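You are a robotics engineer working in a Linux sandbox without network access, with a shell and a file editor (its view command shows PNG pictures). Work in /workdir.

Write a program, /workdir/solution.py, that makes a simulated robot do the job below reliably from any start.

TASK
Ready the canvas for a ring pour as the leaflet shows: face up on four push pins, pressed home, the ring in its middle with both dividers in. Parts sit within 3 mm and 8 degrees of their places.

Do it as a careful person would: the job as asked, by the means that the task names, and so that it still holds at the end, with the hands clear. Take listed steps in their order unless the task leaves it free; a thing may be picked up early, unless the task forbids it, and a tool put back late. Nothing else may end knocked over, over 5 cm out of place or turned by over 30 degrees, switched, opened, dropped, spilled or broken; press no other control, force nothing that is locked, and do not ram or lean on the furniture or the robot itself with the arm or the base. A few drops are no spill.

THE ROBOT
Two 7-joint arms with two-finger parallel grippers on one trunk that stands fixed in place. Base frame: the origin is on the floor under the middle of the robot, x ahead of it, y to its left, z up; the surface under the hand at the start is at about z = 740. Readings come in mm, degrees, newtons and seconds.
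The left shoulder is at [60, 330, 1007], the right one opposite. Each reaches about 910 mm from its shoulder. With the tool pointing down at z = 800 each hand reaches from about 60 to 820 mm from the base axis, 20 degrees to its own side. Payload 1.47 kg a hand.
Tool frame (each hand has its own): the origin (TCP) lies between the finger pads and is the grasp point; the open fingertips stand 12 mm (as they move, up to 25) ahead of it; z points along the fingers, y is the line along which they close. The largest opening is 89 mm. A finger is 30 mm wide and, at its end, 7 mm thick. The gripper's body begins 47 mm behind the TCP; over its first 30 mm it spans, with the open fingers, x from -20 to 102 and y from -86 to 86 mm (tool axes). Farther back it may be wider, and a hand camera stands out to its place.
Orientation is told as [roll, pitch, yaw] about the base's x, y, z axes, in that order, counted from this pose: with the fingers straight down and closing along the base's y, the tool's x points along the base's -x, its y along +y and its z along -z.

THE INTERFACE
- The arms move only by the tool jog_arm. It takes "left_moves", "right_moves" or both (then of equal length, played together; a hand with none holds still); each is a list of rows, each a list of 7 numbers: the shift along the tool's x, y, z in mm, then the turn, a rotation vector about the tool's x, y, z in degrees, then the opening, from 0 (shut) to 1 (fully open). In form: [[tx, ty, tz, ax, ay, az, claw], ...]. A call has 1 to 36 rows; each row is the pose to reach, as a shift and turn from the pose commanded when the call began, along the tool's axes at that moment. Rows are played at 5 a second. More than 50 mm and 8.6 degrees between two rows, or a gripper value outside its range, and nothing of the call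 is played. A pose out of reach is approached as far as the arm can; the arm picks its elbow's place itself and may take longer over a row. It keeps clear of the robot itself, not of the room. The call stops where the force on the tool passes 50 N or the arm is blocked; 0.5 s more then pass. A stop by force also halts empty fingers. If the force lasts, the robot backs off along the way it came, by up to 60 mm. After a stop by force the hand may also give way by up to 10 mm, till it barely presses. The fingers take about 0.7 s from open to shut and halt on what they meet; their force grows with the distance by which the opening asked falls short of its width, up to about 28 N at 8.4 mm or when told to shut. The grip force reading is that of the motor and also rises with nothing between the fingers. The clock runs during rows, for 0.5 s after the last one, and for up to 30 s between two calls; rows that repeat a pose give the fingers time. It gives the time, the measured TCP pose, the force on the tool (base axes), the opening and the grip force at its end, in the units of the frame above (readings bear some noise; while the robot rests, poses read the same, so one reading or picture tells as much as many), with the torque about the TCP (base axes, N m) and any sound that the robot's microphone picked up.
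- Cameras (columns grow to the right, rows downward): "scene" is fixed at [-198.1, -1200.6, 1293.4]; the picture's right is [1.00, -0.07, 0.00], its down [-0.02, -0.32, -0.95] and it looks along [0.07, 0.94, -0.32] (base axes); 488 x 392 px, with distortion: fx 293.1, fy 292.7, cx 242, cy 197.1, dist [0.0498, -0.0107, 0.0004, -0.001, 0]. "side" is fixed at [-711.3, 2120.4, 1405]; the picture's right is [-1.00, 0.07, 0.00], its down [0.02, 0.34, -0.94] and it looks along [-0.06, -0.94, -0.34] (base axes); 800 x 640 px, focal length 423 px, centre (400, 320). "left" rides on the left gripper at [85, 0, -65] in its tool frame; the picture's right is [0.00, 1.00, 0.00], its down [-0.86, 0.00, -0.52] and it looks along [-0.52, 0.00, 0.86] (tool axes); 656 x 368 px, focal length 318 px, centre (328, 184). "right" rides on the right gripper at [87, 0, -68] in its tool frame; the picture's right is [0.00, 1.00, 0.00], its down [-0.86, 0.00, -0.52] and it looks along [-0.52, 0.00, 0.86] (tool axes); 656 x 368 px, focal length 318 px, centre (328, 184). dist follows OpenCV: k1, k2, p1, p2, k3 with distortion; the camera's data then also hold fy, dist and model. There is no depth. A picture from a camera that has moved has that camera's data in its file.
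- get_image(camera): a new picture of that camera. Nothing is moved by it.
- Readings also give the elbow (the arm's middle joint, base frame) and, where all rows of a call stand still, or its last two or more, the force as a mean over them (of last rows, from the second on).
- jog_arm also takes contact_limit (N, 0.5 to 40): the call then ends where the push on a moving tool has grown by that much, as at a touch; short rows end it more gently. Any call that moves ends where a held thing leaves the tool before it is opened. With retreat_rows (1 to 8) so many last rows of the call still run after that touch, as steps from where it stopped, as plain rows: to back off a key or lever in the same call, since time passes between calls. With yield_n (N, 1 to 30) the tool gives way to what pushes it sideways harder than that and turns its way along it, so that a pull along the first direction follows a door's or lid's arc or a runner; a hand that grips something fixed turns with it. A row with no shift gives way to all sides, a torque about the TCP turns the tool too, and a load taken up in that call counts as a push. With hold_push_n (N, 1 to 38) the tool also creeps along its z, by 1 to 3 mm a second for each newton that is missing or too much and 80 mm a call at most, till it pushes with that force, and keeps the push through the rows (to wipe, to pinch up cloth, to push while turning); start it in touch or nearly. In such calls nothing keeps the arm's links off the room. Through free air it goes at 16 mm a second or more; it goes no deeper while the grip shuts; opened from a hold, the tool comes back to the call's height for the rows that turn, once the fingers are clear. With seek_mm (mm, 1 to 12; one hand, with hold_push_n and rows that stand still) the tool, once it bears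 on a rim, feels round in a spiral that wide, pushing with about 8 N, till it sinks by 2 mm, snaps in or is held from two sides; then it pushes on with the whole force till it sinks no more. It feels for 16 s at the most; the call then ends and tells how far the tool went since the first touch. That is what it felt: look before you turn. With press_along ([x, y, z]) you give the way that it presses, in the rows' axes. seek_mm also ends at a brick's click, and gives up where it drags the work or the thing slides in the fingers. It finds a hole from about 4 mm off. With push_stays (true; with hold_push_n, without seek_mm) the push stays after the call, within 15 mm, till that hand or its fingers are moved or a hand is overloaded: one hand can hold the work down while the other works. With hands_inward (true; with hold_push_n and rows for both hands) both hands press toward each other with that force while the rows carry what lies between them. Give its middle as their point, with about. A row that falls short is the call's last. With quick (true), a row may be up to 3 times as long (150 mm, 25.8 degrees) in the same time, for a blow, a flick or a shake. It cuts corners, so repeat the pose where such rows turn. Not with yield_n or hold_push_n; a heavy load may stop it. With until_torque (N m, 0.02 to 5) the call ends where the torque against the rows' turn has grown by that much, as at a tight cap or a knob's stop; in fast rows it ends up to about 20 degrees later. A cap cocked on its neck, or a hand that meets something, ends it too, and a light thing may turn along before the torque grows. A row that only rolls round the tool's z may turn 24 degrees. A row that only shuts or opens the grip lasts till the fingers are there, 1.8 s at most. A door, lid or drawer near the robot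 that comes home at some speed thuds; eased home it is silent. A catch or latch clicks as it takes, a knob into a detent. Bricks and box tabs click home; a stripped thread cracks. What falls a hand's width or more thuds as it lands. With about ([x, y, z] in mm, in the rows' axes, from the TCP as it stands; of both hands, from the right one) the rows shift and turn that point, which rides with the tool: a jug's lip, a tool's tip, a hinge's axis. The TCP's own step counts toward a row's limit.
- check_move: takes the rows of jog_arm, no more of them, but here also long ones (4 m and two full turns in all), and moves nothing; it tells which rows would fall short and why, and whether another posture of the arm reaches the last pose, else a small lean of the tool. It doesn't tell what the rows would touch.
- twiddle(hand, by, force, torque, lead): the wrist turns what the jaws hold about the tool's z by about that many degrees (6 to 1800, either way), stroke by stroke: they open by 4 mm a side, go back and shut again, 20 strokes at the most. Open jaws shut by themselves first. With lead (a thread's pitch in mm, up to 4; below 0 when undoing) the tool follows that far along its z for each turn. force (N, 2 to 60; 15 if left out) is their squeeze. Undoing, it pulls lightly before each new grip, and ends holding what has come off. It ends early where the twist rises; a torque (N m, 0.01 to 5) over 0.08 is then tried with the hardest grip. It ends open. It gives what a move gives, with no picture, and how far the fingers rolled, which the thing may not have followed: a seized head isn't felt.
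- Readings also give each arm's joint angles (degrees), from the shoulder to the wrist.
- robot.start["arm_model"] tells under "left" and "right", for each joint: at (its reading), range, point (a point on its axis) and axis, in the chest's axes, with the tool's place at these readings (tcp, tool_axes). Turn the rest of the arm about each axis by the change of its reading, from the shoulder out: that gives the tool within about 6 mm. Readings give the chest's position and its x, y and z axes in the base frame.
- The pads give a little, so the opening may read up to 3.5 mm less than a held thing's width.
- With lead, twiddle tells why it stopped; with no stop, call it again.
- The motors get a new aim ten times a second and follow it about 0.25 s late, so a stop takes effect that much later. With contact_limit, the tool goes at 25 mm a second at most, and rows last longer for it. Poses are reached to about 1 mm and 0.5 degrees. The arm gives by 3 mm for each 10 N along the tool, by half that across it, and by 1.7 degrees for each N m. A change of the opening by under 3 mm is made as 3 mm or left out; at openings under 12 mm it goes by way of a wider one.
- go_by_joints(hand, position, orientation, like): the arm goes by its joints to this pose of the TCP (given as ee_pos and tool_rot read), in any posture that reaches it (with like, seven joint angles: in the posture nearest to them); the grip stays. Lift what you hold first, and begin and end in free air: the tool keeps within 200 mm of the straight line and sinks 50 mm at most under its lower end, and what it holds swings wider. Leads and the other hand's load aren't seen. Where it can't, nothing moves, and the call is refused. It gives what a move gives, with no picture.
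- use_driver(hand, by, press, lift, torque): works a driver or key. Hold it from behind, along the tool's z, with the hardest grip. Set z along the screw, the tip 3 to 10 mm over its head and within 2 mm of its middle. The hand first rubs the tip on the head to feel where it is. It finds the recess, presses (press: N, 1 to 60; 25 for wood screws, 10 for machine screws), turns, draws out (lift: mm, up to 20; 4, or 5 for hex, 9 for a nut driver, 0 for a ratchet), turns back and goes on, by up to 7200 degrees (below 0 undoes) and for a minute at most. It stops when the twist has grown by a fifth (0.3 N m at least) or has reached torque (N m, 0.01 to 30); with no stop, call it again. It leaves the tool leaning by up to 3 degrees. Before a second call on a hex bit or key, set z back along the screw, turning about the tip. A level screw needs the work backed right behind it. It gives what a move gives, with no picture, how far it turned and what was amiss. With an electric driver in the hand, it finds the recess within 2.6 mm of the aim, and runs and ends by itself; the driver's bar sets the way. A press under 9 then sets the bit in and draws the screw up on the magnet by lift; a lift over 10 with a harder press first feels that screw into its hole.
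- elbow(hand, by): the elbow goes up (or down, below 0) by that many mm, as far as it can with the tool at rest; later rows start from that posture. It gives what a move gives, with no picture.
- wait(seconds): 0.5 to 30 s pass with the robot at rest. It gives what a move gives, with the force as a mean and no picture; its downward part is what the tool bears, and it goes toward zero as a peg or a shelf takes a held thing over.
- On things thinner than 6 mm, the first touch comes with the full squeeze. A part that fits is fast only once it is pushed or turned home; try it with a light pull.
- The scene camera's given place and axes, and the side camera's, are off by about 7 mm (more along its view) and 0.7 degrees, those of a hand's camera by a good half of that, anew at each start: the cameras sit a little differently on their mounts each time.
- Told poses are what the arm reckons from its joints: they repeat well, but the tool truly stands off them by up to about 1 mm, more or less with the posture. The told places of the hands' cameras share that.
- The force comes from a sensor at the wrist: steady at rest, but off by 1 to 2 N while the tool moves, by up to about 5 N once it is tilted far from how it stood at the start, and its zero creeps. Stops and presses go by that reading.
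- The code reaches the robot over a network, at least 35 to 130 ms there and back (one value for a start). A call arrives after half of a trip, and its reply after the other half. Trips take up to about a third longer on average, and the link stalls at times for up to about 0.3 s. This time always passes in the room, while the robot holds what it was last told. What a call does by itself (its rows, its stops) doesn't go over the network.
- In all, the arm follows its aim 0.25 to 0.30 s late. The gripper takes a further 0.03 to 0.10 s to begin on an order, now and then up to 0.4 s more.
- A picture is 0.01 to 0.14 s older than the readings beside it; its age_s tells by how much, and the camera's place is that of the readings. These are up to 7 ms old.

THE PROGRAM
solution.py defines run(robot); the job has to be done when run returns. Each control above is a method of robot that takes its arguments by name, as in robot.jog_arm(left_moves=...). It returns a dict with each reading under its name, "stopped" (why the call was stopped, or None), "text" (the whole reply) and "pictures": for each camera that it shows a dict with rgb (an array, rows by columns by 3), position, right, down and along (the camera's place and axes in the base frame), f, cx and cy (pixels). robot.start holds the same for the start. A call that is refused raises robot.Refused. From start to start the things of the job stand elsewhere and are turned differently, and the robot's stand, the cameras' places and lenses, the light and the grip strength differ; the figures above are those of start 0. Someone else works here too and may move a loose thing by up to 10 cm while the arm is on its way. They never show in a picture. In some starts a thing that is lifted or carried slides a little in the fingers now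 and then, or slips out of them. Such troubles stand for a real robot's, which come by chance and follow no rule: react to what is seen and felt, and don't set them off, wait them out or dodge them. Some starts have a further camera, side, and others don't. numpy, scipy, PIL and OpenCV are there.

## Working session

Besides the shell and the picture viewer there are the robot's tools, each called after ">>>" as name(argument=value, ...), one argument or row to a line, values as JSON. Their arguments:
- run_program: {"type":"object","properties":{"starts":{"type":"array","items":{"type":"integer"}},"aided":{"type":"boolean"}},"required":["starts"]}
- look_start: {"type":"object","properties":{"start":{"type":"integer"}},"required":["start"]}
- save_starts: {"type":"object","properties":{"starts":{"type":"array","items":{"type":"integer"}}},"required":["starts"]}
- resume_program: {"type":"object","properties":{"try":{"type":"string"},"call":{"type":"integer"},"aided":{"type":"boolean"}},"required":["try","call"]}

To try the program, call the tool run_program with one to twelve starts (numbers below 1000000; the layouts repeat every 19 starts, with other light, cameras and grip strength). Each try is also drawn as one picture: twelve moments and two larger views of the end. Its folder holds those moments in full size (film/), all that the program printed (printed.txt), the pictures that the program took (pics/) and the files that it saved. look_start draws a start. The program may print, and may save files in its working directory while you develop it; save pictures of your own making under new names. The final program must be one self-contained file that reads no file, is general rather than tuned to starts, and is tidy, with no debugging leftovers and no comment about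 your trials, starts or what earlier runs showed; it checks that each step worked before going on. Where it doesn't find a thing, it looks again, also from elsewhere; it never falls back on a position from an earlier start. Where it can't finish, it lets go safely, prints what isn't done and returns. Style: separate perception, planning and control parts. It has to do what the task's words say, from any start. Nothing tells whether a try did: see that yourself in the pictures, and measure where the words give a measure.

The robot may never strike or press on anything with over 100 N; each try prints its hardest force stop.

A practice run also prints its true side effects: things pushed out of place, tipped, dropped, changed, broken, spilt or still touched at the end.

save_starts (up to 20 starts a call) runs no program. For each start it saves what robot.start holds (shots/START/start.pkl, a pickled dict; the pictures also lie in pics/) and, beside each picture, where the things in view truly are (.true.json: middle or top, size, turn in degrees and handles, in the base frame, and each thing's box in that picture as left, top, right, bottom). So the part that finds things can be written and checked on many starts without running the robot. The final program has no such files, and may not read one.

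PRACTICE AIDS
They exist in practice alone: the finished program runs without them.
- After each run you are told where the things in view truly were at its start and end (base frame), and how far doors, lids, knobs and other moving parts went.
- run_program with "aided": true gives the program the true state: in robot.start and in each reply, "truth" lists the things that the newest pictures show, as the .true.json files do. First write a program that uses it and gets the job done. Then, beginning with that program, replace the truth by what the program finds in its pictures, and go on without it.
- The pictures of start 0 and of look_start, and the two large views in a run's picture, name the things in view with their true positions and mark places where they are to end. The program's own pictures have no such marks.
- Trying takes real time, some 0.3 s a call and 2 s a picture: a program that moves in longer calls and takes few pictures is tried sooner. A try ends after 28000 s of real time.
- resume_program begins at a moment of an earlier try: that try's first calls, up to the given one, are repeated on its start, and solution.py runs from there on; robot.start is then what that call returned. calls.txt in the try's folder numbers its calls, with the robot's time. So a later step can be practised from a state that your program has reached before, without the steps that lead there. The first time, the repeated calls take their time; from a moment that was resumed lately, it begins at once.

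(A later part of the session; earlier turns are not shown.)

```bash
cd /workdir && sed -n 900,1330p solution.py
```

```text
        self.axes = np.array([unit(a) for a in np.array(model["axis"]) @ axes])
        self.tcp = chest + np.array(model["tcp"]) @ axes
        self.tool = Rotation.from_matrix((np.array(model["tool_axes"]) @ axes).T).as_matrix()

    def forward(self, joints):
        steps = Rotation.from_rotvec(self.axes * np.radians(joints - self.zero)[:, None]).as_matrix()
        rot, shift, points, axes = np.eye(3), np.zeros(3), [], []
        for step, point, axis in zip(steps, self.points, self.axes):
            points.append(rot @ point + shift)
            axes.append(rot @ axis)
            shift = shift + rot @ (point - step @ point)
            rot = rot @ step
        return rot @ self.tcp + shift, rot @ self.tool, np.array(points), np.array(axes)

    def solve(self, position, axes, joints):
        """Joint angles near the given ones for a pose, and whether they reach it."""
        joints = np.array(joints, float)
        for _ in range(25):
            tcp, tool, points, joint_axes = self.forward(joints)
            error = np.r_[(position - tcp) / 300, np.radians(rotvec(axes @ tool.T))]
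            if np.linalg.norm(error) < 1e-3:
                return joints, True
            jacobian = np.r_[np.cross(joint_axes, tcp - points).T / 300, joint_axes.T]
            step = jacobian.T @ np.linalg.solve(jacobian @ jacobian.T + 1e-4 * np.eye(6), error)
            joints += np.degrees(step * min(1.0, 0.3 / np.abs(step).max()))
        return joints, False

    def margin(self, joints):
        return min((joints - self.limits[:, 0]).min(), (self.limits[:, 1] - joints).min())

    def follow(self, poses, joints):
        """The joints at the end of a path, and their least distance from a limit on the way."""
        least = np.inf
        for position, axes in poses:
            joints, reached = self.solve(position, axes, joints)
            least = min(least, self.margin(joints) if reached else -360.0)
        return joints, least

    def natural(self, position, axes):
        """The elbow-up posture for a pose, or None where there is none."""
        shoulder = self.points[0]
        swing = bearing(position - shoulder) * self.axes[0][2]
        seed = np.array([swing, 5.0, 0.0, 120.0, 0.0, 55.0, 0.0])
        begin = self.forward(seed)[:2]
        joints, least = self.follow(path_between(begin, (position, axes), 8), seed)
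        joints[6] = wrap(joints[6])
        return joints if least > -360 else None

    def drawn_in(self, position, axes):
        """The position, moved level towards the shoulder as far as it takes to keep the elbow bent."""
        for _ in range(10):
            joints = self.natural(position, axes)
            if gap(position, self.points[0]) < 600 or (joints is not None and joints[3] > 32):
                break
            position = position + 15 * level(self.points[0] - position)
        return position

    def room(self, position, axes):
        """How many degrees the elbow-up posture for a pose keeps from the joints' limits."""
        joints = self.natural(position, axes)
        return -360.0 if joints is None else self.margin(joints)


def path_between(begin, end, count, laps=0, ease=False):
    """Poses from begin to end: straight, the tool's z swung the short way, with extra laps about it."""
    (p0, r0), (p1, r1) = begin, end
    swing, twist = swing_and_twist(r0, r1)
    shares = np.arange(1, count + 1) / count
    if ease:
        shares = shares - 0.6 * np.sin(2 * np.pi * shares) / (2 * np.pi)
    return [(p0 + (p1 - p0) * s,
             Rotation.from_rotvec(swing * s, degrees=True).as_matrix() @ r0 @ turn(EZ, (twist + 360 * laps) * s))
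            for s in shares]


def swing_and_twist(r0, r1):
    normal = np.cross(r0[:, 2], r1[:, 2])
    size = np.linalg.norm(normal)
    swing = normal / max(size, 1e-9) * np.degrees(np.arctan2(size, r0[:, 2] @ r1[:, 2]))
    rest = (Rotation.from_rotvec(swing, degrees=True).as_matrix() @ r0).T @ r1
    return swing, np.degrees(np.arctan2(rest[1, 0], rest[0, 0]))


# ======================================================================================
# Planning: views and grips
# ======================================================================================

def finger_reach(opening):
    """How far the fingertips stand ahead of the TCP."""
    return float(np.interp(opening, *FINGER_REACH))


def gripper_boxes(opening):
    """The gripper as boxes in the tool frame, each by two opposite corners; the fingers come first."""
    inner, tip = opening / 2, finger_reach(opening)
    finger = np.array([[[-PAD_HALF, inner, tip - 38], [PAD_HALF, inner + 7, tip]],
                       [[-8, inner, tip - 50], [8, inner + 12, tip - 9]],
                       [[-16, inner, -47], [16, inner + 30, tip - 35]],
                       [[-20, inner, -75], [20, min(inner + 51, 86), -28]]])
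    rest = [[[-37, -52, -220], [37, 52, -47]], [[20, -25, -110], [110, 25, -55]]]
    return np.concatenate([finger, np.sort(finger * [1, -1, 1], axis=1), rest])


def box_corners(pose, boxes):
    return [pose[0] + np.stack(np.meshgrid(*box.T), -1).reshape(-1, 3) @ pose[1].T for box in boxes]


def distances(pose, opening, points):
    """How far each of the nearer points is from the gripper."""
    local = (points - pose[0]) @ pose[1]
    local = local[np.abs(local).max(1) < 260][:, None]
    boxes = gripper_boxes(opening)
    outside = np.maximum(np.maximum(boxes[:, 0] - local, local - boxes[:, 1]), 0)
    return np.linalg.norm(outside, axis=-1).min(1)


def clearance(pose, opening, points):
    return float(distances(pose, opening, points).min(initial=100.0))


def camera_pose(target, distance, axes):
    """The tool pose at which the hand's camera looks straight at the target."""
    return np.asarray(target) - axes @ (CAMERA_PLACE + distance * CAMERA_SIGHT), axes


def plan_views(kinematics, scene, target, distance, pitch, count=2):
    """Poses from which to look at a place from well apart directions."""
    points, options = scene.obstacles(), []
    for yaw in range(0, 360, 30):
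        for lean, farther in ((pitch, 0), (pitch - 15, 15), (pitch - 15, 70)):
            pose = camera_pose(target, distance + farther, tool_axes(yaw, lean))
            room = kinematics.room(*pose)
            if room > 6 and clearance(pose, FULL_OPENING, points) > 12:
                options.append((min(room, 25) - farther / 3 - abs(yaw - 180) / 30, yaw, pose))
                break
    chosen = []
    for _, yaw, pose in sorted(options, key=lambda option: -option[0]):
        if len(chosen) < count and all(abs(wrap(yaw - other)) >= 90 for other, _ in chosen):
            chosen.append((yaw, pose))
    if len(chosen) < 2:
        raise Miss("there is no room to look")
    return [pose for _, pose in chosen]


SLANT, UNDER = unit([0, 1, -1]), unit([0, -1, -1])    # how the right and the left fingers point as a part is passed


@dataclass
class Grip:
    """Where the hand goes with what opening, the width that it then meets, and how far short it may stop."""

    pose: tuple
    opening: float
    width: float
    cost: float = 0.0
    play: float = 5.0


def best_grip(grips, kinematics, points, least=1.5):
    """The cheapest of the grips that keep clear of the points and are in reach, or None."""
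    rated = []
    for grip in grips:
        room = np.minimum(*(distances(grip.pose, opening, points) for opening in (grip.opening, grip.width)))
        if room.min(initial=100.0) >= least:
            crowding = np.linalg.norm(np.maximum(5.0 - room, 0))
            rated.append((grip.cost + 0.3 * crowding - room.min(initial=5.0), grip))
    for _, grip in sorted(rated, key=lambda entry: entry[0]):
        position, axes = grip.pose
        if kinematics.room(position, axes) > 6 and kinematics.room(at_height(position, TRAVEL_Z), axes) > 3:
            return grip
    return None


def grip_height(pin, opening):
    """The TCP's height at which the fingertips stay just above what the pin lies on."""
    return min(hull[:, 2].min() for hull in pin.hulls()[3:]) + 2.0 + finger_reach(opening)


def passing_grips(pin):
    """Grips on the wide flange that leave the head standing out, on the side away from the camera."""
    if abs(pin.axis[2] - 0.08) > 0.15:
        return []
    way = level(pin.axis)
    return [Grip((at_height(pin.centre + (PAD_HALF - inside) * way, grip_height(pin, 2 * PIN_RADIUS)), frame(-EZ, way)),
                 opening, 2 * PIN_RADIUS, 0.4 * abs(inside - 5) + 0.2 * (30 - opening))
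            for inside in (5.0, 7.0, 9.0) for opening in (30.0, 27.0, 24.0)]


def shifting_grips(pin):
    """Any grips by which a pin can be taken out of a tight spot: by its sides, or from tip to head."""
    height = pin.middle[2] - 5 + finger_reach(2 * PIN_RADIUS)
    if abs(pin.axis[2]) > 0.8:
        return [Grip((at_height(pin.centre, height), tool_axes(yaw)), 30.0, 2 * PIN_RADIUS) for yaw in range(0, 360, 30)]
    grips, length = [], PIN_TIP - PIN_HEAD
    for way in (level(pin.axis), -level(pin.axis)):
        for skew in (0, -15, 15):
            axes = frame(-EZ, turn(EZ, skew) @ way)
            grips += [Grip((at_height(pin.along(along), height), axes), opening, 2 * PIN_RADIUS,
                           0.1 * abs(along + 6) + 0.1 * abs(skew) + 0.2 * (32 - opening))
                      for along in (-28, -22, -12, -6, 0, 6, 11) for opening in (32.0, 28.0, 24.0 + abs(skew) / 4)]
        across = np.cross(EZ, way)
        grips += [Grip((at_height(pin.along((PIN_TIP + PIN_HEAD) / 2) + aside * across, height), frame(-EZ, across)),
                       length + spare, length, 3.0 + 0.1 * abs(aside) + 0.2 * (10 - spare))
                  for aside in (-11, -8, 0, 8, 11) for spare in (10.0, 5.0) if abs(pin.axis[2]) < 0.3]
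    return grips


def free_places(scene, near, points, nearness=0.03):
    """Places on the board, the best first: well clear of the points and near the given place."""
    places = scene.board.top(BOARD_HALF - 45)
    places = places[np.unique(np.round(places / 30), axis=0, return_index=True)[1]]
    distances = cKDTree(points[:, :2]).query(places[:, :2])[0]
    distances[[scene.canvas.within(place, CANVAS_HALF) for place in places]] = 0
    return places[np.argsort(nearness * gap(places, near) - np.minimum(distances, 50))][:20]


def low_route(scene, begin, end, radius):
    """Places by way of which a load gets from begin to end lowest over the things, and the height of its underside."""
    points = scene.obstacles()

    def height(a, b):
        way = (b - a)[:2]
        shares = np.clip((points[:, :2] - a[:2]) @ way / (way @ way + 1e-9), 0, 1)
        return points[gap(points[:, :2], a[:2] + shares[:, None] * way) < radius, 2].max(initial=BOARD_Z + 2 * PIN_RADIUS)

    def cost(route):
        top = max(map(height, route, route[1:]))
        return top + 2 * max(top - BOARD_Z - RING_HEIGHT, 0) + 0.15 * sum(map(gap, route, route[1:]))

    corners = [begin + (end - begin) * share + step * heading(angle)
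               for share in (0, 0.5) for step in (30, 60, 100, 150) for angle in range(0, 360, 45)]
    routes = [[begin, end]] + [[begin, corner, end] for corner in corners if scene.board.within(corner, BOARD_HALF - 35)]
    route = min(routes, key=cost)
    return route[1:], max(map(height, route, route[1:])) + 8.0


def laying_pose(arm, picker, scene):
    """A pose in which the arm's pin lies in the frame or on the board, ready for the picker. Gives it and the place."""
    points, along = scene.obstacles(), arm.load.axis
    corners = np.concatenate(box_corners(Arm.HOME, gripper_boxes(arm.width)))
    flattest = min((tool_axes(0, pitch) for pitch in (0, 45, -30)), key=lambda axes: abs((axes @ along)[2]))
    well = at_height(scene.canvas.centre, BOARD_Z + CLOTH)
    for place in (well, *free_places(scene, scene.board.point(0, 230 * arm.side), points)):
        for way in (-90, -45, 0, 45, 90):
            axes = turn(EZ, way - bearing(flattest @ along)) @ flattest
            surface = arm.load.surface() @ axes.T
            lowest = min(surface[:, 2].min(), (corners @ axes.T)[:, 2].min())
            pose = at_height(place - surface.mean(0), place[2] - lowest), axes
            if (clearance(pose, arm.width + 14, points) > 10 and arm.kinematics.room(*pose) > 10
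                    and best_grip(passing_grips(Pin.lying(place, way, place[2])), picker.kinematics, points, least=10)):
                return pose, place + PIN_RADIUS * EZ
    raise Miss("there is no room to lay a pin down")


# ======================================================================================
# Planning: turning the canvas over
# ======================================================================================

LIFTED_TILT, LANDING_TILT, LEAVING_PITCH = 15.0, 12.0, 42.0
LIFTED_HEIGHT, TURNING_ROOM = 30.0, 165.0
EDGE_DEPTH = 20.0    # how far the fingers reach over the canvas's edge


def bar_grips(canvas):
    """Grips across the right bar of the face-down canvas."""
    width = CANVAS_HALF - WELL_HALF
    return [Grip((at_height(canvas.point(along, width / 2 - CANVAS_HALF), BOARD_Z + 4.5 + finger_reach(width)),
                  tool_axes(canvas.yaw + 180)), opening, width, 0.3 * abs(along) + 0.2 * (48 - opening))
            for along in (0, -12, 12, -24, 24) for opening in (48.0, 42.0, 36.0)]


def turning_pose(place, tilt, swivel, height):
    """The pose of the canvas with its left edge raised by tilt, swivelled, and its lowest corner at that height.

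    It stands off to the side from which it would topple onto place.
    """
    swivelled = place.axes @ turn(EZ, swivel)
    axes = swivelled @ turn(EX, tilt)
    box = [[-CANVAS_HALF, -CANVAS_HALF, -CANVAS_HEIGHT / 2], [CANVAS_HALF, CANVAS_HALF, CANVAS_HEIGHT / 2 + PIN_LENGTH]]
    lowest = box_corners((0.0, axes), np.array([box]))[0][:, 2].min()
    return place.point(0, 0, height - lowest) + 72 * np.sin(np.radians(tilt)) ** 2 * swivelled[:, 1], axes


def turning_path(place):
    """The canvas's poses as it is turned over. Its lower edge stays level, so that it can't twist in the grip."""
    keys = np.array([[LIFTED_TILT, 0, LIFTED_HEIGHT], [60, 0, 16], [90, 15, 16], [102, 50, 16], [112, 100, 16],
                     [140, 150, 16], [180 - LANDING_TILT, 180, 12]])
    marks = np.r_[0, np.cumsum(np.linalg.norm(np.diff(keys[:, :2], axis=0), axis=1))]
    stations = np.column_stack([np.interp(np.linspace(-15, marks[-1] + 20, 72), marks, key) for key in keys.T])
    return [turning_pose(place, *station) for station in ndimage.gaussian_filter1d(stations, 2.0, axis=0, mode="nearest")]


def edge_grip(slab):
    """The pose for taking the left edge of the lifted canvas by its two faces."""
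    position = slab.world([0, CANVAS_HALF - EDGE_DEPTH + finger_reach(CANVAS_HEIGHT), 0])
    return position, slab.axes @ frame(-EY, EX)


def lowering_poses(place):
    """Poses and openings with which the lower finger lets the held edge down while the far pins stand."""
    poses, span = [], CANVAS_HALF + HOLE_HALF + PIN_PROFILE[0, 1]
    for share in np.linspace(0, 1, 19):
        tilt, opening = LANDING_TILT * (1 - share), CANVAS_HEIGHT + 6 + 27 * share
        edge = place.point(0, CANVAS_HALF - span, 3 * share) + place.axes @ turn(EX, tilt) @ [0, span, PIN_LENGTH]
        hand = place.axes @ turn(EX, LANDING_TILT + (LEAVING_PITCH - LANDING_TILT) * share)
        poses.append((edge + hand @ [0, finger_reach(opening) - EDGE_DEPTH, opening / 2], hand @ frame(-EY, -EX), opening))
    return poses


def canvas_place(scene):
    """A place with room all round for turning the canvas, as near as may be to its first one."""
    others = cKDTree(scene.obstacles(but=[scene.canvas])[:, :2])
    places = [Square(scene.home.point(x, y), scene.home.yaw) for x in range(-40, 11, 5) for y in range(-30, 31, 5)]
    return max(places, key=lambda place: min(others.query(place.centre[:2])[0], TURNING_ROOM)
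               - 0.1 * gap(place.centre, scene.home.centre))


# ======================================================================================
# Planning: ring and dividers
# ======================================================================================

TIPPING_WAY = -45.0    # the bearing of the side of a toppled ring that comes uppermost as it is tipped


def ring_grips(ring):
    """Grips round the outside of the ring; one that lies may be taken by its ends too."""
    if ring.stands:
        holds = [(ring.axes @ tool_axes(yaw), 2 * RING_RADIUS, (1.0, -9.0)) for yaw in range(0, 360, 15)]
    else:
        holds = [(frame(-ring.axes[:, 0], sign * ring.axes[:, k]), width, depths) for sign in (1, -1)
                 for k, width, depths in ((2, 2 * RING_RADIUS, (14.0, 7.0)), (1, RING_HEIGHT, (-10.0,)))]
    return [Grip((ring.middle + (depth - finger_reach(width)) * axes[:, 2], axes), width + spare, width,
                 0.01 * abs(wrap(bearing(axes[:, 0]) - 20)) - 0.2 * (spare + depth))
            for axes, width, depths in holds for depth in depths for spare in (16.0, 10.0, 6.0)]


def ring_places(ring, canvas):
    """The ring as it may be set down in the canvas's middle: square to its edges or, if it lies, ready for tipping."""
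    if not ring.stands:
        return [Ring.lying(canvas.point(0, 0, RING_RADIUS), TIPPING_WAY + angle) for angle in (0, 180)]
    nearest = bearing(ring.axes[:, 0]) + wrap(canvas.yaw - bearing(ring.axes[:, 0]), 90)
    angles = (0,) if canvas.within(ring.centre, CANVAS_HALF) else (0, 90, 180, 270)
    return [Ring.standing(canvas.centre, canvas.centre[2], nearest + angle) for angle in angles]


def tipping_poses(middle):
    """The tool's poses from gripping a ring with that middle to holding it just above its place, a quarter turned."""
    stations = [(0.0, -30.0), (6.0, -30.0), (14.0, -30.0)] + [(20.0, pitch) for pitch in np.linspace(-30, 60, 19)]
    turns = [(rise, tool_axes(TIPPING_WAY + 180, pitch)) for rise, pitch in stations]
    return [(middle + rise * EZ - 10 * axes[:, 2], axes) for rise, axes in turns]


def easiest(arm, poses):
    """The one of the tool poses that leaves the joints most room and needs least turning."""
    return max(poses, key=lambda pose: min(arm.kinematics.room(*pose), 40)
               - 0.1 * np.linalg.norm(rotvec(pose[1] @ arm.axes.T)))


def divider_grips(plate):
    """Grips on the faces at a divider's top; the teal one's is off its middle, where the pink one will cross it."""
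    down = -EZ if plate.axes[2, 2] < -0.995 else plate.axes[:, 2]
    if down[2] > -0.5:
        return []
    aside, back = 0.0 if plate.name == "pink" else PAD_HALF + 4.0, finger_reach(DIVIDER_THICKNESS) - 11.5
    return [Grip((plate.centre + aside * way - back * down, frame(down, way)), opening, DIVIDER_THICKNESS,
                 0.1 * (22 - opening) - 3 * way[0], play=4.0)
            for way in (plate.axes[:, 0], -plate.axes[:, 0]) for opening in (22.0, 14.0)]


def pinching_axes(face, way):
    """The tool's axes over a divider's face. It leans, so that a corner of each finger reaches well down the edges."""
    return frame(-face, way) @ turn(EY, 12.0)


def pinching_grips(plate, turns=(0,)):
    """Poses just over a lying divider, from which the fingers go down round its edges, away from its slot.

    turns: by how much the tool's x is turned from the plate's z. Unturned, the top is left free for the other hand.
    """
    grips = []
    for angle in turns if plate.bare == DIVIDER_HEIGHT and plate.face[2] > 0.4 else ():
        way = turn(plate.face, angle) @ plate.axes[:, 2]
        axes, width = pinching_axes(plate.face, way), DIVIDER_HEIGHT if angle % 180 else 2 * DIVIDER_HALF
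        corner = axes @ [-PAD_HALF, 0, finger_reach(width)]
        places = {0: (-4, 4, 12, 20), 180: (-4, 4, 12, 20, -12, -20)}.get(angle, (6, 12, 18, -14, -20))
        grips += [Grip((plate.middle + along * way + 2.5 * plate.face - corner, axes), width + spare, width,
                       0.1 * abs(along + 4) + 0.3 * (9 - spare))
                  for along in places for spare in (9.0, 5.0)]
    return grips


def divider_laying_pose(arm, picker, scene):
    """A pose in which the arm's pinched divider lies beside the ring, if possible ready for the picker."""
    points, options = scene.obstacles(), []
    parts = np.concatenate([*box_corners(Arm.HOME, gripper_boxes(arm.width)), arm.load.surface()])
    for x, y in ((-58, 58), (-58, -58), (58, 58), (58, -58)):
        for yaw in (90, 180, 270, 0):
            place, axes = scene.canvas.point(x, y), pinching_axes(EZ, heading(scene.canvas.yaw + yaw))
            pose = at_height(place - axes @ arm.load.middle, place[2] - (parts @ axes.T)[:, 2].min()), axes
            if best_grip([Grip((pose[0] + 3 * EZ, axes), arm.width + 10, arm.width)], arm.kinematics, points):
                grip = best_grip(pinching_grips(arm.load.carried(Arm.HOME, pose)), picker.kinematics, points)
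                room = min(arm.kinematics.room(*pose), picker.kinematics.room(*grip.pose) if grip else -50, 30)
                options.append((room - 0.1 * gap(pose[0], arm.position), pose))
    if not options:
        raise Miss("there is no room to lay a divider down")
    return max(options, key=lambda option: option[0])[1]


# ======================================================================================
# Control: an arm
# ======================================================================================

class Arm:
    """One arm: moves to poses given in the base frame, and keeps its latest readings."""

    MAX_ROWS = 36
    HOME = (np.zeros(3), np.eye(3))

    def __init__(self, robot, name):
        self.robot, self.name = robot, name
        self.side = 1.0 if name == "left" else -1.0
        self.kinematics = Kinematics(robot.start, name)
        self.reply = robot.start
        self.other = None            # the other arm
        self.mount = Mount()
        self.offset = np.zeros(3)    # where this arm reckons things to be, less where they are
        self.load = None             # the part in the fingers, in the tool frame
        self.gripped = 0.0           # its width
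        self.opening = min(self.width, FULL_OPENING)
        self.aim = self.pose         # the pose last commanded
        self.snapped = False         # whether a snap has been heard
```

```bash
cd /workdir && sed -n 1330,1580p solution.py; tail -16 solution.py
```

```text
        self.snapped = False         # whether a snap has been heard

    def reading(self, key):
        return np.array(self.reply[f"{self.name}_{key}"], float)

    @property
    def position(self):
        return self.reading("ee_pos") - self.offset

    @property
    def axes(self):
        roll, pitch, yaw = self.reading("tool_rot")
        return tool_axes(yaw, pitch, roll)

    @property
    def pose(self):
        return self.position, self.axes

    @property
    def joints(self):
        return self.reading("joint angles")

    @property
    def force(self):
        return self.reading("ft_force")

    @property
    def width(self):
        return float(self.reading("grip_width"))

    @property
    def holds(self):
        return self.load is not None and self.width > (self.opening + self.gripped) / 2

    @property
    def held(self):
        return self.load.carried(self.HOME, self.pose)

    def take(self, part):
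        self.load, self.gripped = part.carried(self.pose, self.HOME), self.width

    def correct(self, error):
        """Takes into account that the arm reckons things to be further by that much than they are."""
        self.offset, self.aim = self.offset + error, (self.aim[0] - error, self.aim[1])

    def pose_for(self, centre, axes):
        """The tool pose that gives the held part this pose."""
        tool = axes @ self.load.axes.T
        return centre - tool @ self.load.centre, tool

    def steered(self, position, axes):
        """The aim that brings the tool to a pose, given how it lags behind its present aim."""
        return position + self.aim[0] - self.position, self.aim[1] @ self.axes.T @ axes

    def listen(self, reply):
        self.reply = self.other.reply = reply
        self.snapped |= "snap" in reply["text"].partition("heard")[2]

    def play(self, poses, **options):
        """Runs through poses, one a row; a third entry of a pose is its opening. Tells if it was stopped."""
        while poses:
            origin, axes = self.aim
            rows = []
            for pose in poses[:self.MAX_ROWS]:
                spin = rotvec(axes.T @ pose[1])
                if np.linalg.norm(spin) > 150:
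                    break
                if len(pose) > 2:
                    self.opening = pose[2]
                claw = float(np.clip(self.opening / FULL_OPENING, 0, 1))
                rows.append([float(v) for v in (*(axes.T @ (pose[0] - origin)), *spin, claw)])
            self.listen(self.robot.jog_arm(**{f"{self.name}_moves": rows}, **options))
            stopped = self.reply["stopped"]
            if stopped and "left the tool" in stopped:
                loser = self.other if f"{self.other.name} hand" in stopped else self
                if loser.load is not None:
                    loser.load, self.aim = None, self.pose
                    raise Miss(f"what the {loser.name} hand held has slipped out")
            if stopped:
                self.aim = (self.position, axes) if "contact_limit" in options else self.pose
                return True
            self.aim, poses = tuple(poses[len(rows) - 1][:2]), poses[len(rows):]
        return False

    def follow(self, poses):
        """Runs through poses in free air."""
        if self.play(poses):
            raise Miss(f"the {self.name} hand was stopped on its way")
        if np.linalg.norm(self.position - self.aim[0]) > 12 or np.linalg.norm(rotvec(self.axes.T @ self.aim[1])) > 5:
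            self.aim = self.pose
            raise Miss(f"the {self.name} hand didn't reach its aim")

    def route(self, position, axes, speed, spin):
        """The rows to a pose, turning the wrist the way round that its range allows."""
        goal = (np.asarray(position, float), axes)
        swing, twist = swing_and_twist(self.aim[1], axes)
        laps = 0
        if abs(twist) > 5 and min(gap(self.other.position, end) for end in (self.aim[0], goal[0])) > 280:
            short, long = (abs(self.kinematics.follow(path_between(self.aim, goal, 12, n), self.joints)[0][6])
                           for n in (0, -np.sign(twist)))
            laps = -np.sign(twist) if short > 160 and long < short else 0
        angle = np.hypot(np.linalg.norm(swing), twist + 360 * laps)
        seconds = max(np.linalg.norm(goal[0] - self.aim[0]) / speed, angle / spin)
        return path_between(self.aim, goal, max(1, int(np.ceil(seconds * 5))), laps, ease=True)

    def move(self, position, axes=None, opening=None, speed=145.0, spin=25.0):
        """A move through free air; speed in mm/s, spin in degrees/s."""
        if opening is not None:
            self.opening = opening
        self.follow(self.route(position, self.aim[1] if axes is None else axes, speed, spin))

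    def shift(self, by, **options):
        self.move(self.aim[0] + by, **options)

    def rise(self, z=TRAVEL_Z, speed=100.0):
        if self.aim[0][2] < z - 1:
            self.move(self.kinematics.drawn_in(at_height(self.aim[0], z), self.aim[1]), speed=speed)

    def travel(self, position, axes, height=TRAVEL_Z, **options):
        """Goes up to a safe height, across, and down to a pose."""
        self.rise(height)
        over = self.kinematics.drawn_in(at_height(position, height), axes)
        if position[2] < height - 3:
            self.move(over, axes, **options)
        if position[2] < TRAVEL_Z and gap(over, position) > 1:
            self.move(at_height(position, TRAVEL_Z), axes, **options)
        self.move(position, axes, **options)

    def approach(self, position, axes, way, stages=(14.0, 6.0, 0.0)):
        """Comes up to a pose along a direction in stages, each of which makes good the last one's error."""
        for distance in stages:
            self.move(*self.steered(position - distance * way, axes), speed=60.0)

    def settle(self, position, axes):
        """Corrects the tool's pose again and again, until it is very near to the given one."""
        for _ in range(5):
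            if np.linalg.norm(self.position - position) < 0.45:
                break
            aim, aim_axes = self.steered(position, axes)
            self.follow([(0.3 * self.aim[0] + 0.7 * aim, aim_axes)] * 2)

    def touch(self, by, limit, speed=10.0):
        """Goes along a shift until the push has grown by limit. Tells whether it touched."""
        count = max(1, int(np.ceil(np.linalg.norm(by) / speed * 5)))
        return self.play(path_between(self.aim, (self.aim[0] + by, self.aim[1]), count), contact_limit=limit)

    def descend(self, grip, distance):
        """Brings the open fingers up to a grip, feeling their way for the last of that distance."""
        position, axes = grip.pose
        self.opening = grip.opening
        self.approach(position - distance * axes[:, 2], axes, axes[:, 2], (8.0, 0.0))
        self.touch(position - self.position, 4.0, speed=15.0)
        if (position - self.position) @ axes[:, 2] > grip.play:
            raise Fumble("a finger came down on something")

    def drag(self, spot, by, axes, opening, push):
        """Sets the fingertips on a spot of a thing and slides it along; without a push, they only hook into it."""
        self.travel(spot + (finger_reach(opening) + 35) * EZ, axes, height=950, opening=opening)
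        if not self.touch(-55 * EZ, 2.0, speed=15.0):
            raise Miss("there was nothing to slide")
        if push:
            self.play([self.aim] * 3 + self.route(self.aim[0] + by, axes, 25.0, 12.0), hold_push_n=push)
        else:
            self.shift(3 * EZ)
            self.touch(by, 15.0, speed=25.0)
        self.aim = self.pose
        self.shift(45 * EZ, speed=60.0)

    def bear_down(self, position, axes, step):
        """One step down, which keeps the tool over a pose although the arm gives sideways under load."""
        aim, aim_axes = self.steered(position, axes)
        aim = at_height(0.2 * self.aim[0] + 0.8 * aim, self.aim[0][2] - step)
        if self.position[2] - self.aim[0][2] > 2.0:
            aim += 0.25 * step * level(self.kinematics.points[0] - position)
        if self.play([(aim, path_between(self.aim, (aim, aim_axes), 4)[2][1])] * 2):
            raise Miss(f"the {self.name} hand was stopped as it pushed")

    def unload(self):
        """Takes the push off the tool, which stays where it is."""
        self.play(path_between(self.aim, self.pose, 6))

    def grip(self, opening):
        """Opens or shuts the fingers."""
        self.opening = opening
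        if self.play([self.aim] * 4):
            self.play([self.aim] * 4)

    def grips(self, width):
        return max(width - 5.0, (self.opening + width) / 2) < self.width < width + 2.0

    def close_on(self, part, width, name, opening=0.0):
        """Shuts the fingers on a part, which they push into their middle."""
        self.grip(opening)
        if not self.grips(width):
            raise Fumble(f"the fingers missed {name}")
        closing = self.axes[:, 1]
        self.take(part.placed(part.centre - closing * ((part.middle - self.position) @ closing)))

    def release(self, opening):
        self.load = None
        self.grip(opening)

    def rest(self, seconds=0.5):
        """Waits, and gives the mean force on the tool."""
        self.listen(self.robot.wait(seconds=seconds))
        return self.force

    def unwind(self, position, axes):
        """Goes to a high pose in the elbow-up posture, whatever posture the arm has now."""
        like = self.kinematics.natural(position, axes)
        foreseen = self.kinematics.follow(path_between(self.aim, (position, axes), 12), self.joints)[0]
        if like is None or np.abs(foreseen - like).max() < 35:
            self.move(position, axes)
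            if like is None or np.abs(self.joints - like).max() < 35:
                return
        self.rise(position[2] - 60)
        angles = Rotation.from_matrix(axes @ TOOL_DOWN).as_euler("xyz", degrees=True)
        with suppress(self.robot.Refused):
            self.listen(self.robot.go_by_joints(hand=self.name, position=(position + self.offset).tolist(),
                                                orientation=angles.tolist(), like=like.tolist()))
            self.aim = self.pose
        self.move(position, axes)

    def view(self):
        """A picture from the hand's camera, once the arm has come to rest."""
        self.rest()
        picture = self.robot.get_image(camera=self.name)["pictures"][self.name]
        return View(picture, self.mount, self.offset, box_corners(self.pose, gripper_boxes(self.width)[[0, 1, 2, 4, 5, 6]]))

    def look(self, position, axes):
        self.move(position, axes)
        return self.view()


# ======================================================================================
# Control: both arms, and looking with them
# ======================================================================================

class Cell:
    """The two arms and what they know of the scene."""

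    def __init__(self, robot):
        self.left, self.right = self.arms = Arm(robot, "left"), Arm(robot, "right")
        self.left.other, self.right.other = self.right, self.left
        self.scene = None

    def park(self, arm, centre=None):
        """Takes an arm out of the other one's way."""
        centre = self.scene.board.centre if centre is None else centre
        if arm.side * (arm.position[1] - centre[1]) < 400 or arm.position[2] < 1000:
            arm.rise(950)
    def attempt(self):
        self.centre(1.6)
        if len(self.scene.fitted) < 2:
            raise Miss("a divider isn't in its grooves")


def run(robot):
    cell = Cell(robot)
    steps = [Survey(cell), *(SetPin(cell, corner) for corner in Scene.CORNERS), TurnCanvas(cell), SetRing(cell),
             *(SetDivider(cell, name) for name in DIVIDER_TURNS), CheckRing(cell)]
    for index, step in enumerate(steps):
        reason = step.perform()
        if reason:
            print(f"Stopped, as {reason}. Not done: {'; '.join(rest.what for rest in steps[index:])}.")
            break
    cell.withdraw()
```

```bash
cd /workdir && cat > lint.py <<'E'
import ast,re,collections
src=open('solution.py').read();t=ast.parse(src)
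loads=collections.Counter()
for n in ast.walk(t):
    if isinstance(n,ast.Name) and isinstance(n.ctx,ast.Load): loads[n.id]+=1
    if isinstance(n,ast.Attribute) and isinstance(n.ctx,ast.Load): loads[n.attr]+=1
for n in ast.walk(t):
    if isinstance(n,(ast.FunctionDef,ast.ClassDef)) and not loads[n.name] and not n.name.startswith('__'): print('unused def',n.name,n.lineno)
    if isinstance(n,ast.Attribute) and isinstance(n.ctx,ast.Store) and not loads[n.attr]: print('unused attr',n.attr,n.lineno)
    if isinstance(n,(ast.Import,ast.ImportFrom)):
        for a in n.names:
            if not loads[a.asname or a.name]: print('unused import',a.name)
    if isinstance(n,ast.FunctionDef):
        st={m.id for m in ast.walk(n) if isinstance(m,ast.Name) and isinstance(m.ctx,ast.Store)}|{a.arg for a in n.args.args}
        ld={m.id for m in ast.walk(n) if isinstance(m,ast.Name) and isinstance(m.ctx,ast.Load)}
        u=st-ld-{'_','self','cls'}
        if u: print('unused local',n.name,n.lineno,u)
for n in t.body:
    if isinstance(n,ast.Assign):
        for m in ast.walk(n):
            if isinstance(m,ast.Name) and isinstance(m.ctx,ast.Store) and not loads[m.id]: print('unused const',m.id)
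import builtins
defined={m.id for m in ast.walk(t) if isinstance(m,ast.Name) and isinstance(m.ctx,ast.Store)}|{m.name for m in ast.walk(t) if isinstance(m,(ast.FunctionDef,ast.ClassDef))}|{m.arg for m in ast.walk(t) if isinstance(m,ast.arg)}|{(a.asname or a.name) for m in ast.walk(t) if isinstance(m,(ast.Import,ast.ImportFrom)) for a in m.names}|{m.name for m in ast.walk(t) if isinstance(m,ast.ExceptHandler)}|set(dir(builtins))
print('undefined',{m.id for m in ast.walk(t) if isinstance(m,ast.Name)}-defined)
for i,l in enumerate(src.split('\n'),1):
    if len(l)>120: print(i,len(l),l.strip()[:140])
E
python lint.py
```

```text
unused def run 2442
unused local measure_held 1673 {'old'}
unused local set_down 1737 {'arm'}
unused local lower 2391 {'axes'}
undefined set()
143 125 lens = np.array([[self.focal, 0, self.centre[0]], [0, picture.get("fy", self.focal), self.centre[1]], [0, 0, 1]])
491 127 found = self.placed(self.centre - self.middle + meeting_point([view.position for view in views], middles, self.middle))
641 123 ratios = [sample(view.grey + 8, view.project(groove)) / sample(view.grey + 8, view.project(rim)) for view in views]
665 130 return self.world([[x, 0, z] for x in np.linspace(-DIVIDER_HALF, DIVIDER_HALF, 14) for z in np.linspace(0, self.bare, 9)])
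678 122 """The plate with its top at the proper end: the pink one's slot comes from the top, the teal one's from below."""
804 125 score = sum(sample(shade, view.project(points)) for view, shade in zip(views, shades)) @ np.repeat([1, -1], len(rim))
805 122 guesses += [Divider(name, middle - bare / 2 * turns[k][:, 2], turns[k], bare) for k in np.argsort(-score)[:count]]
815 124 top, yaws = ring.centre + (DIVIDER_TOP - RING_HEIGHT) * EZ, canvas.yaw + DIVIDER_TURNS[name] + np.arange(-15, 15.1, 0.5)
858 122 """Whether the ring is within so many mm of the canvas's middle, and turned by under 2.5 times as many degrees."""
1092 121 return [Grip((at_height(pin.centre, height), tool_axes(yaw)), 30.0, 2 * PIN_RADIUS) for yaw in range(0, 360, 30)]
1123 122 return points[gap(points[:, :2], a[:2] + shares[:, None] * way) < radius, 2].max(initial=BOARD_Z + 2 * PIN_RADIUS)
1131 121 routes = [[begin, end]] + [[begin, corner, end] for corner in corners if scene.board.within(corner, BOARD_HALF - 35)]
1189 122 return [turning_pose(place, *station) for station in ndimage.gaussian_filter1d(stations, 2.0, axis=0, mode="nearest")]
1205 123 poses.append((edge + hand @ [0, finger_reach(opening) - EDGE_DEPTH, opening / 2], hand @ frame(-EY, -EX), opening))
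1557 124 return View(picture, self.mount, self.offset, box_corners(self.pose, gripper_boxes(self.width)[[0, 1, 2, 4, 5, 6]]))
1587 124 arm.unwind(*camera_pose([max(centre[0] + 20, 440), centre[1] + arm.side * aside, BOARD_Z], 430, tool_axes(180, 31)))
1628 123 scene.canvas, scene.face_up = square.turned_like(scene.canvas if scene.fitted else scene.home), face_up
1692 122 height = max(position[2], underside - min((arm.load.surface() @ tool.T)[:, 2].min() for tool in (begin[1], axes)))
1886 123 near = sorted((place for place in spot_pins(views[0], scene) if gap(place, spot) < 75), key=lambda p: gap(p, spot))
1926 123 way = level((scene.canvas.centre if inside else free_places(scene, top, scene.obstacles(but=[pin]), 0.3)[0]) - top)
2045 124 return best_grip(bar_grips(self.scene.canvas), self.right.kinematics, self.scene.obstacles(but=[self.scene.canvas]))
2055 124 if not self.cell.track_frame([arm.view()]) or gap(seen.point(0, -HOLE_HALF), scene.canvas.point(0, -HOLE_HALF)) > 4:
2175 122 position, axes = easiest(arm, [arm.pose_for(place.centre, place.axes) for place in ring_places(arm.held, canvas)])
2386 130 watcher.travel(*camera_pose(self.scene.ring.centre + 30 * EZ, 235, tool_axes(-90, -38)), height=950, opening=FULL_OPENING)
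```

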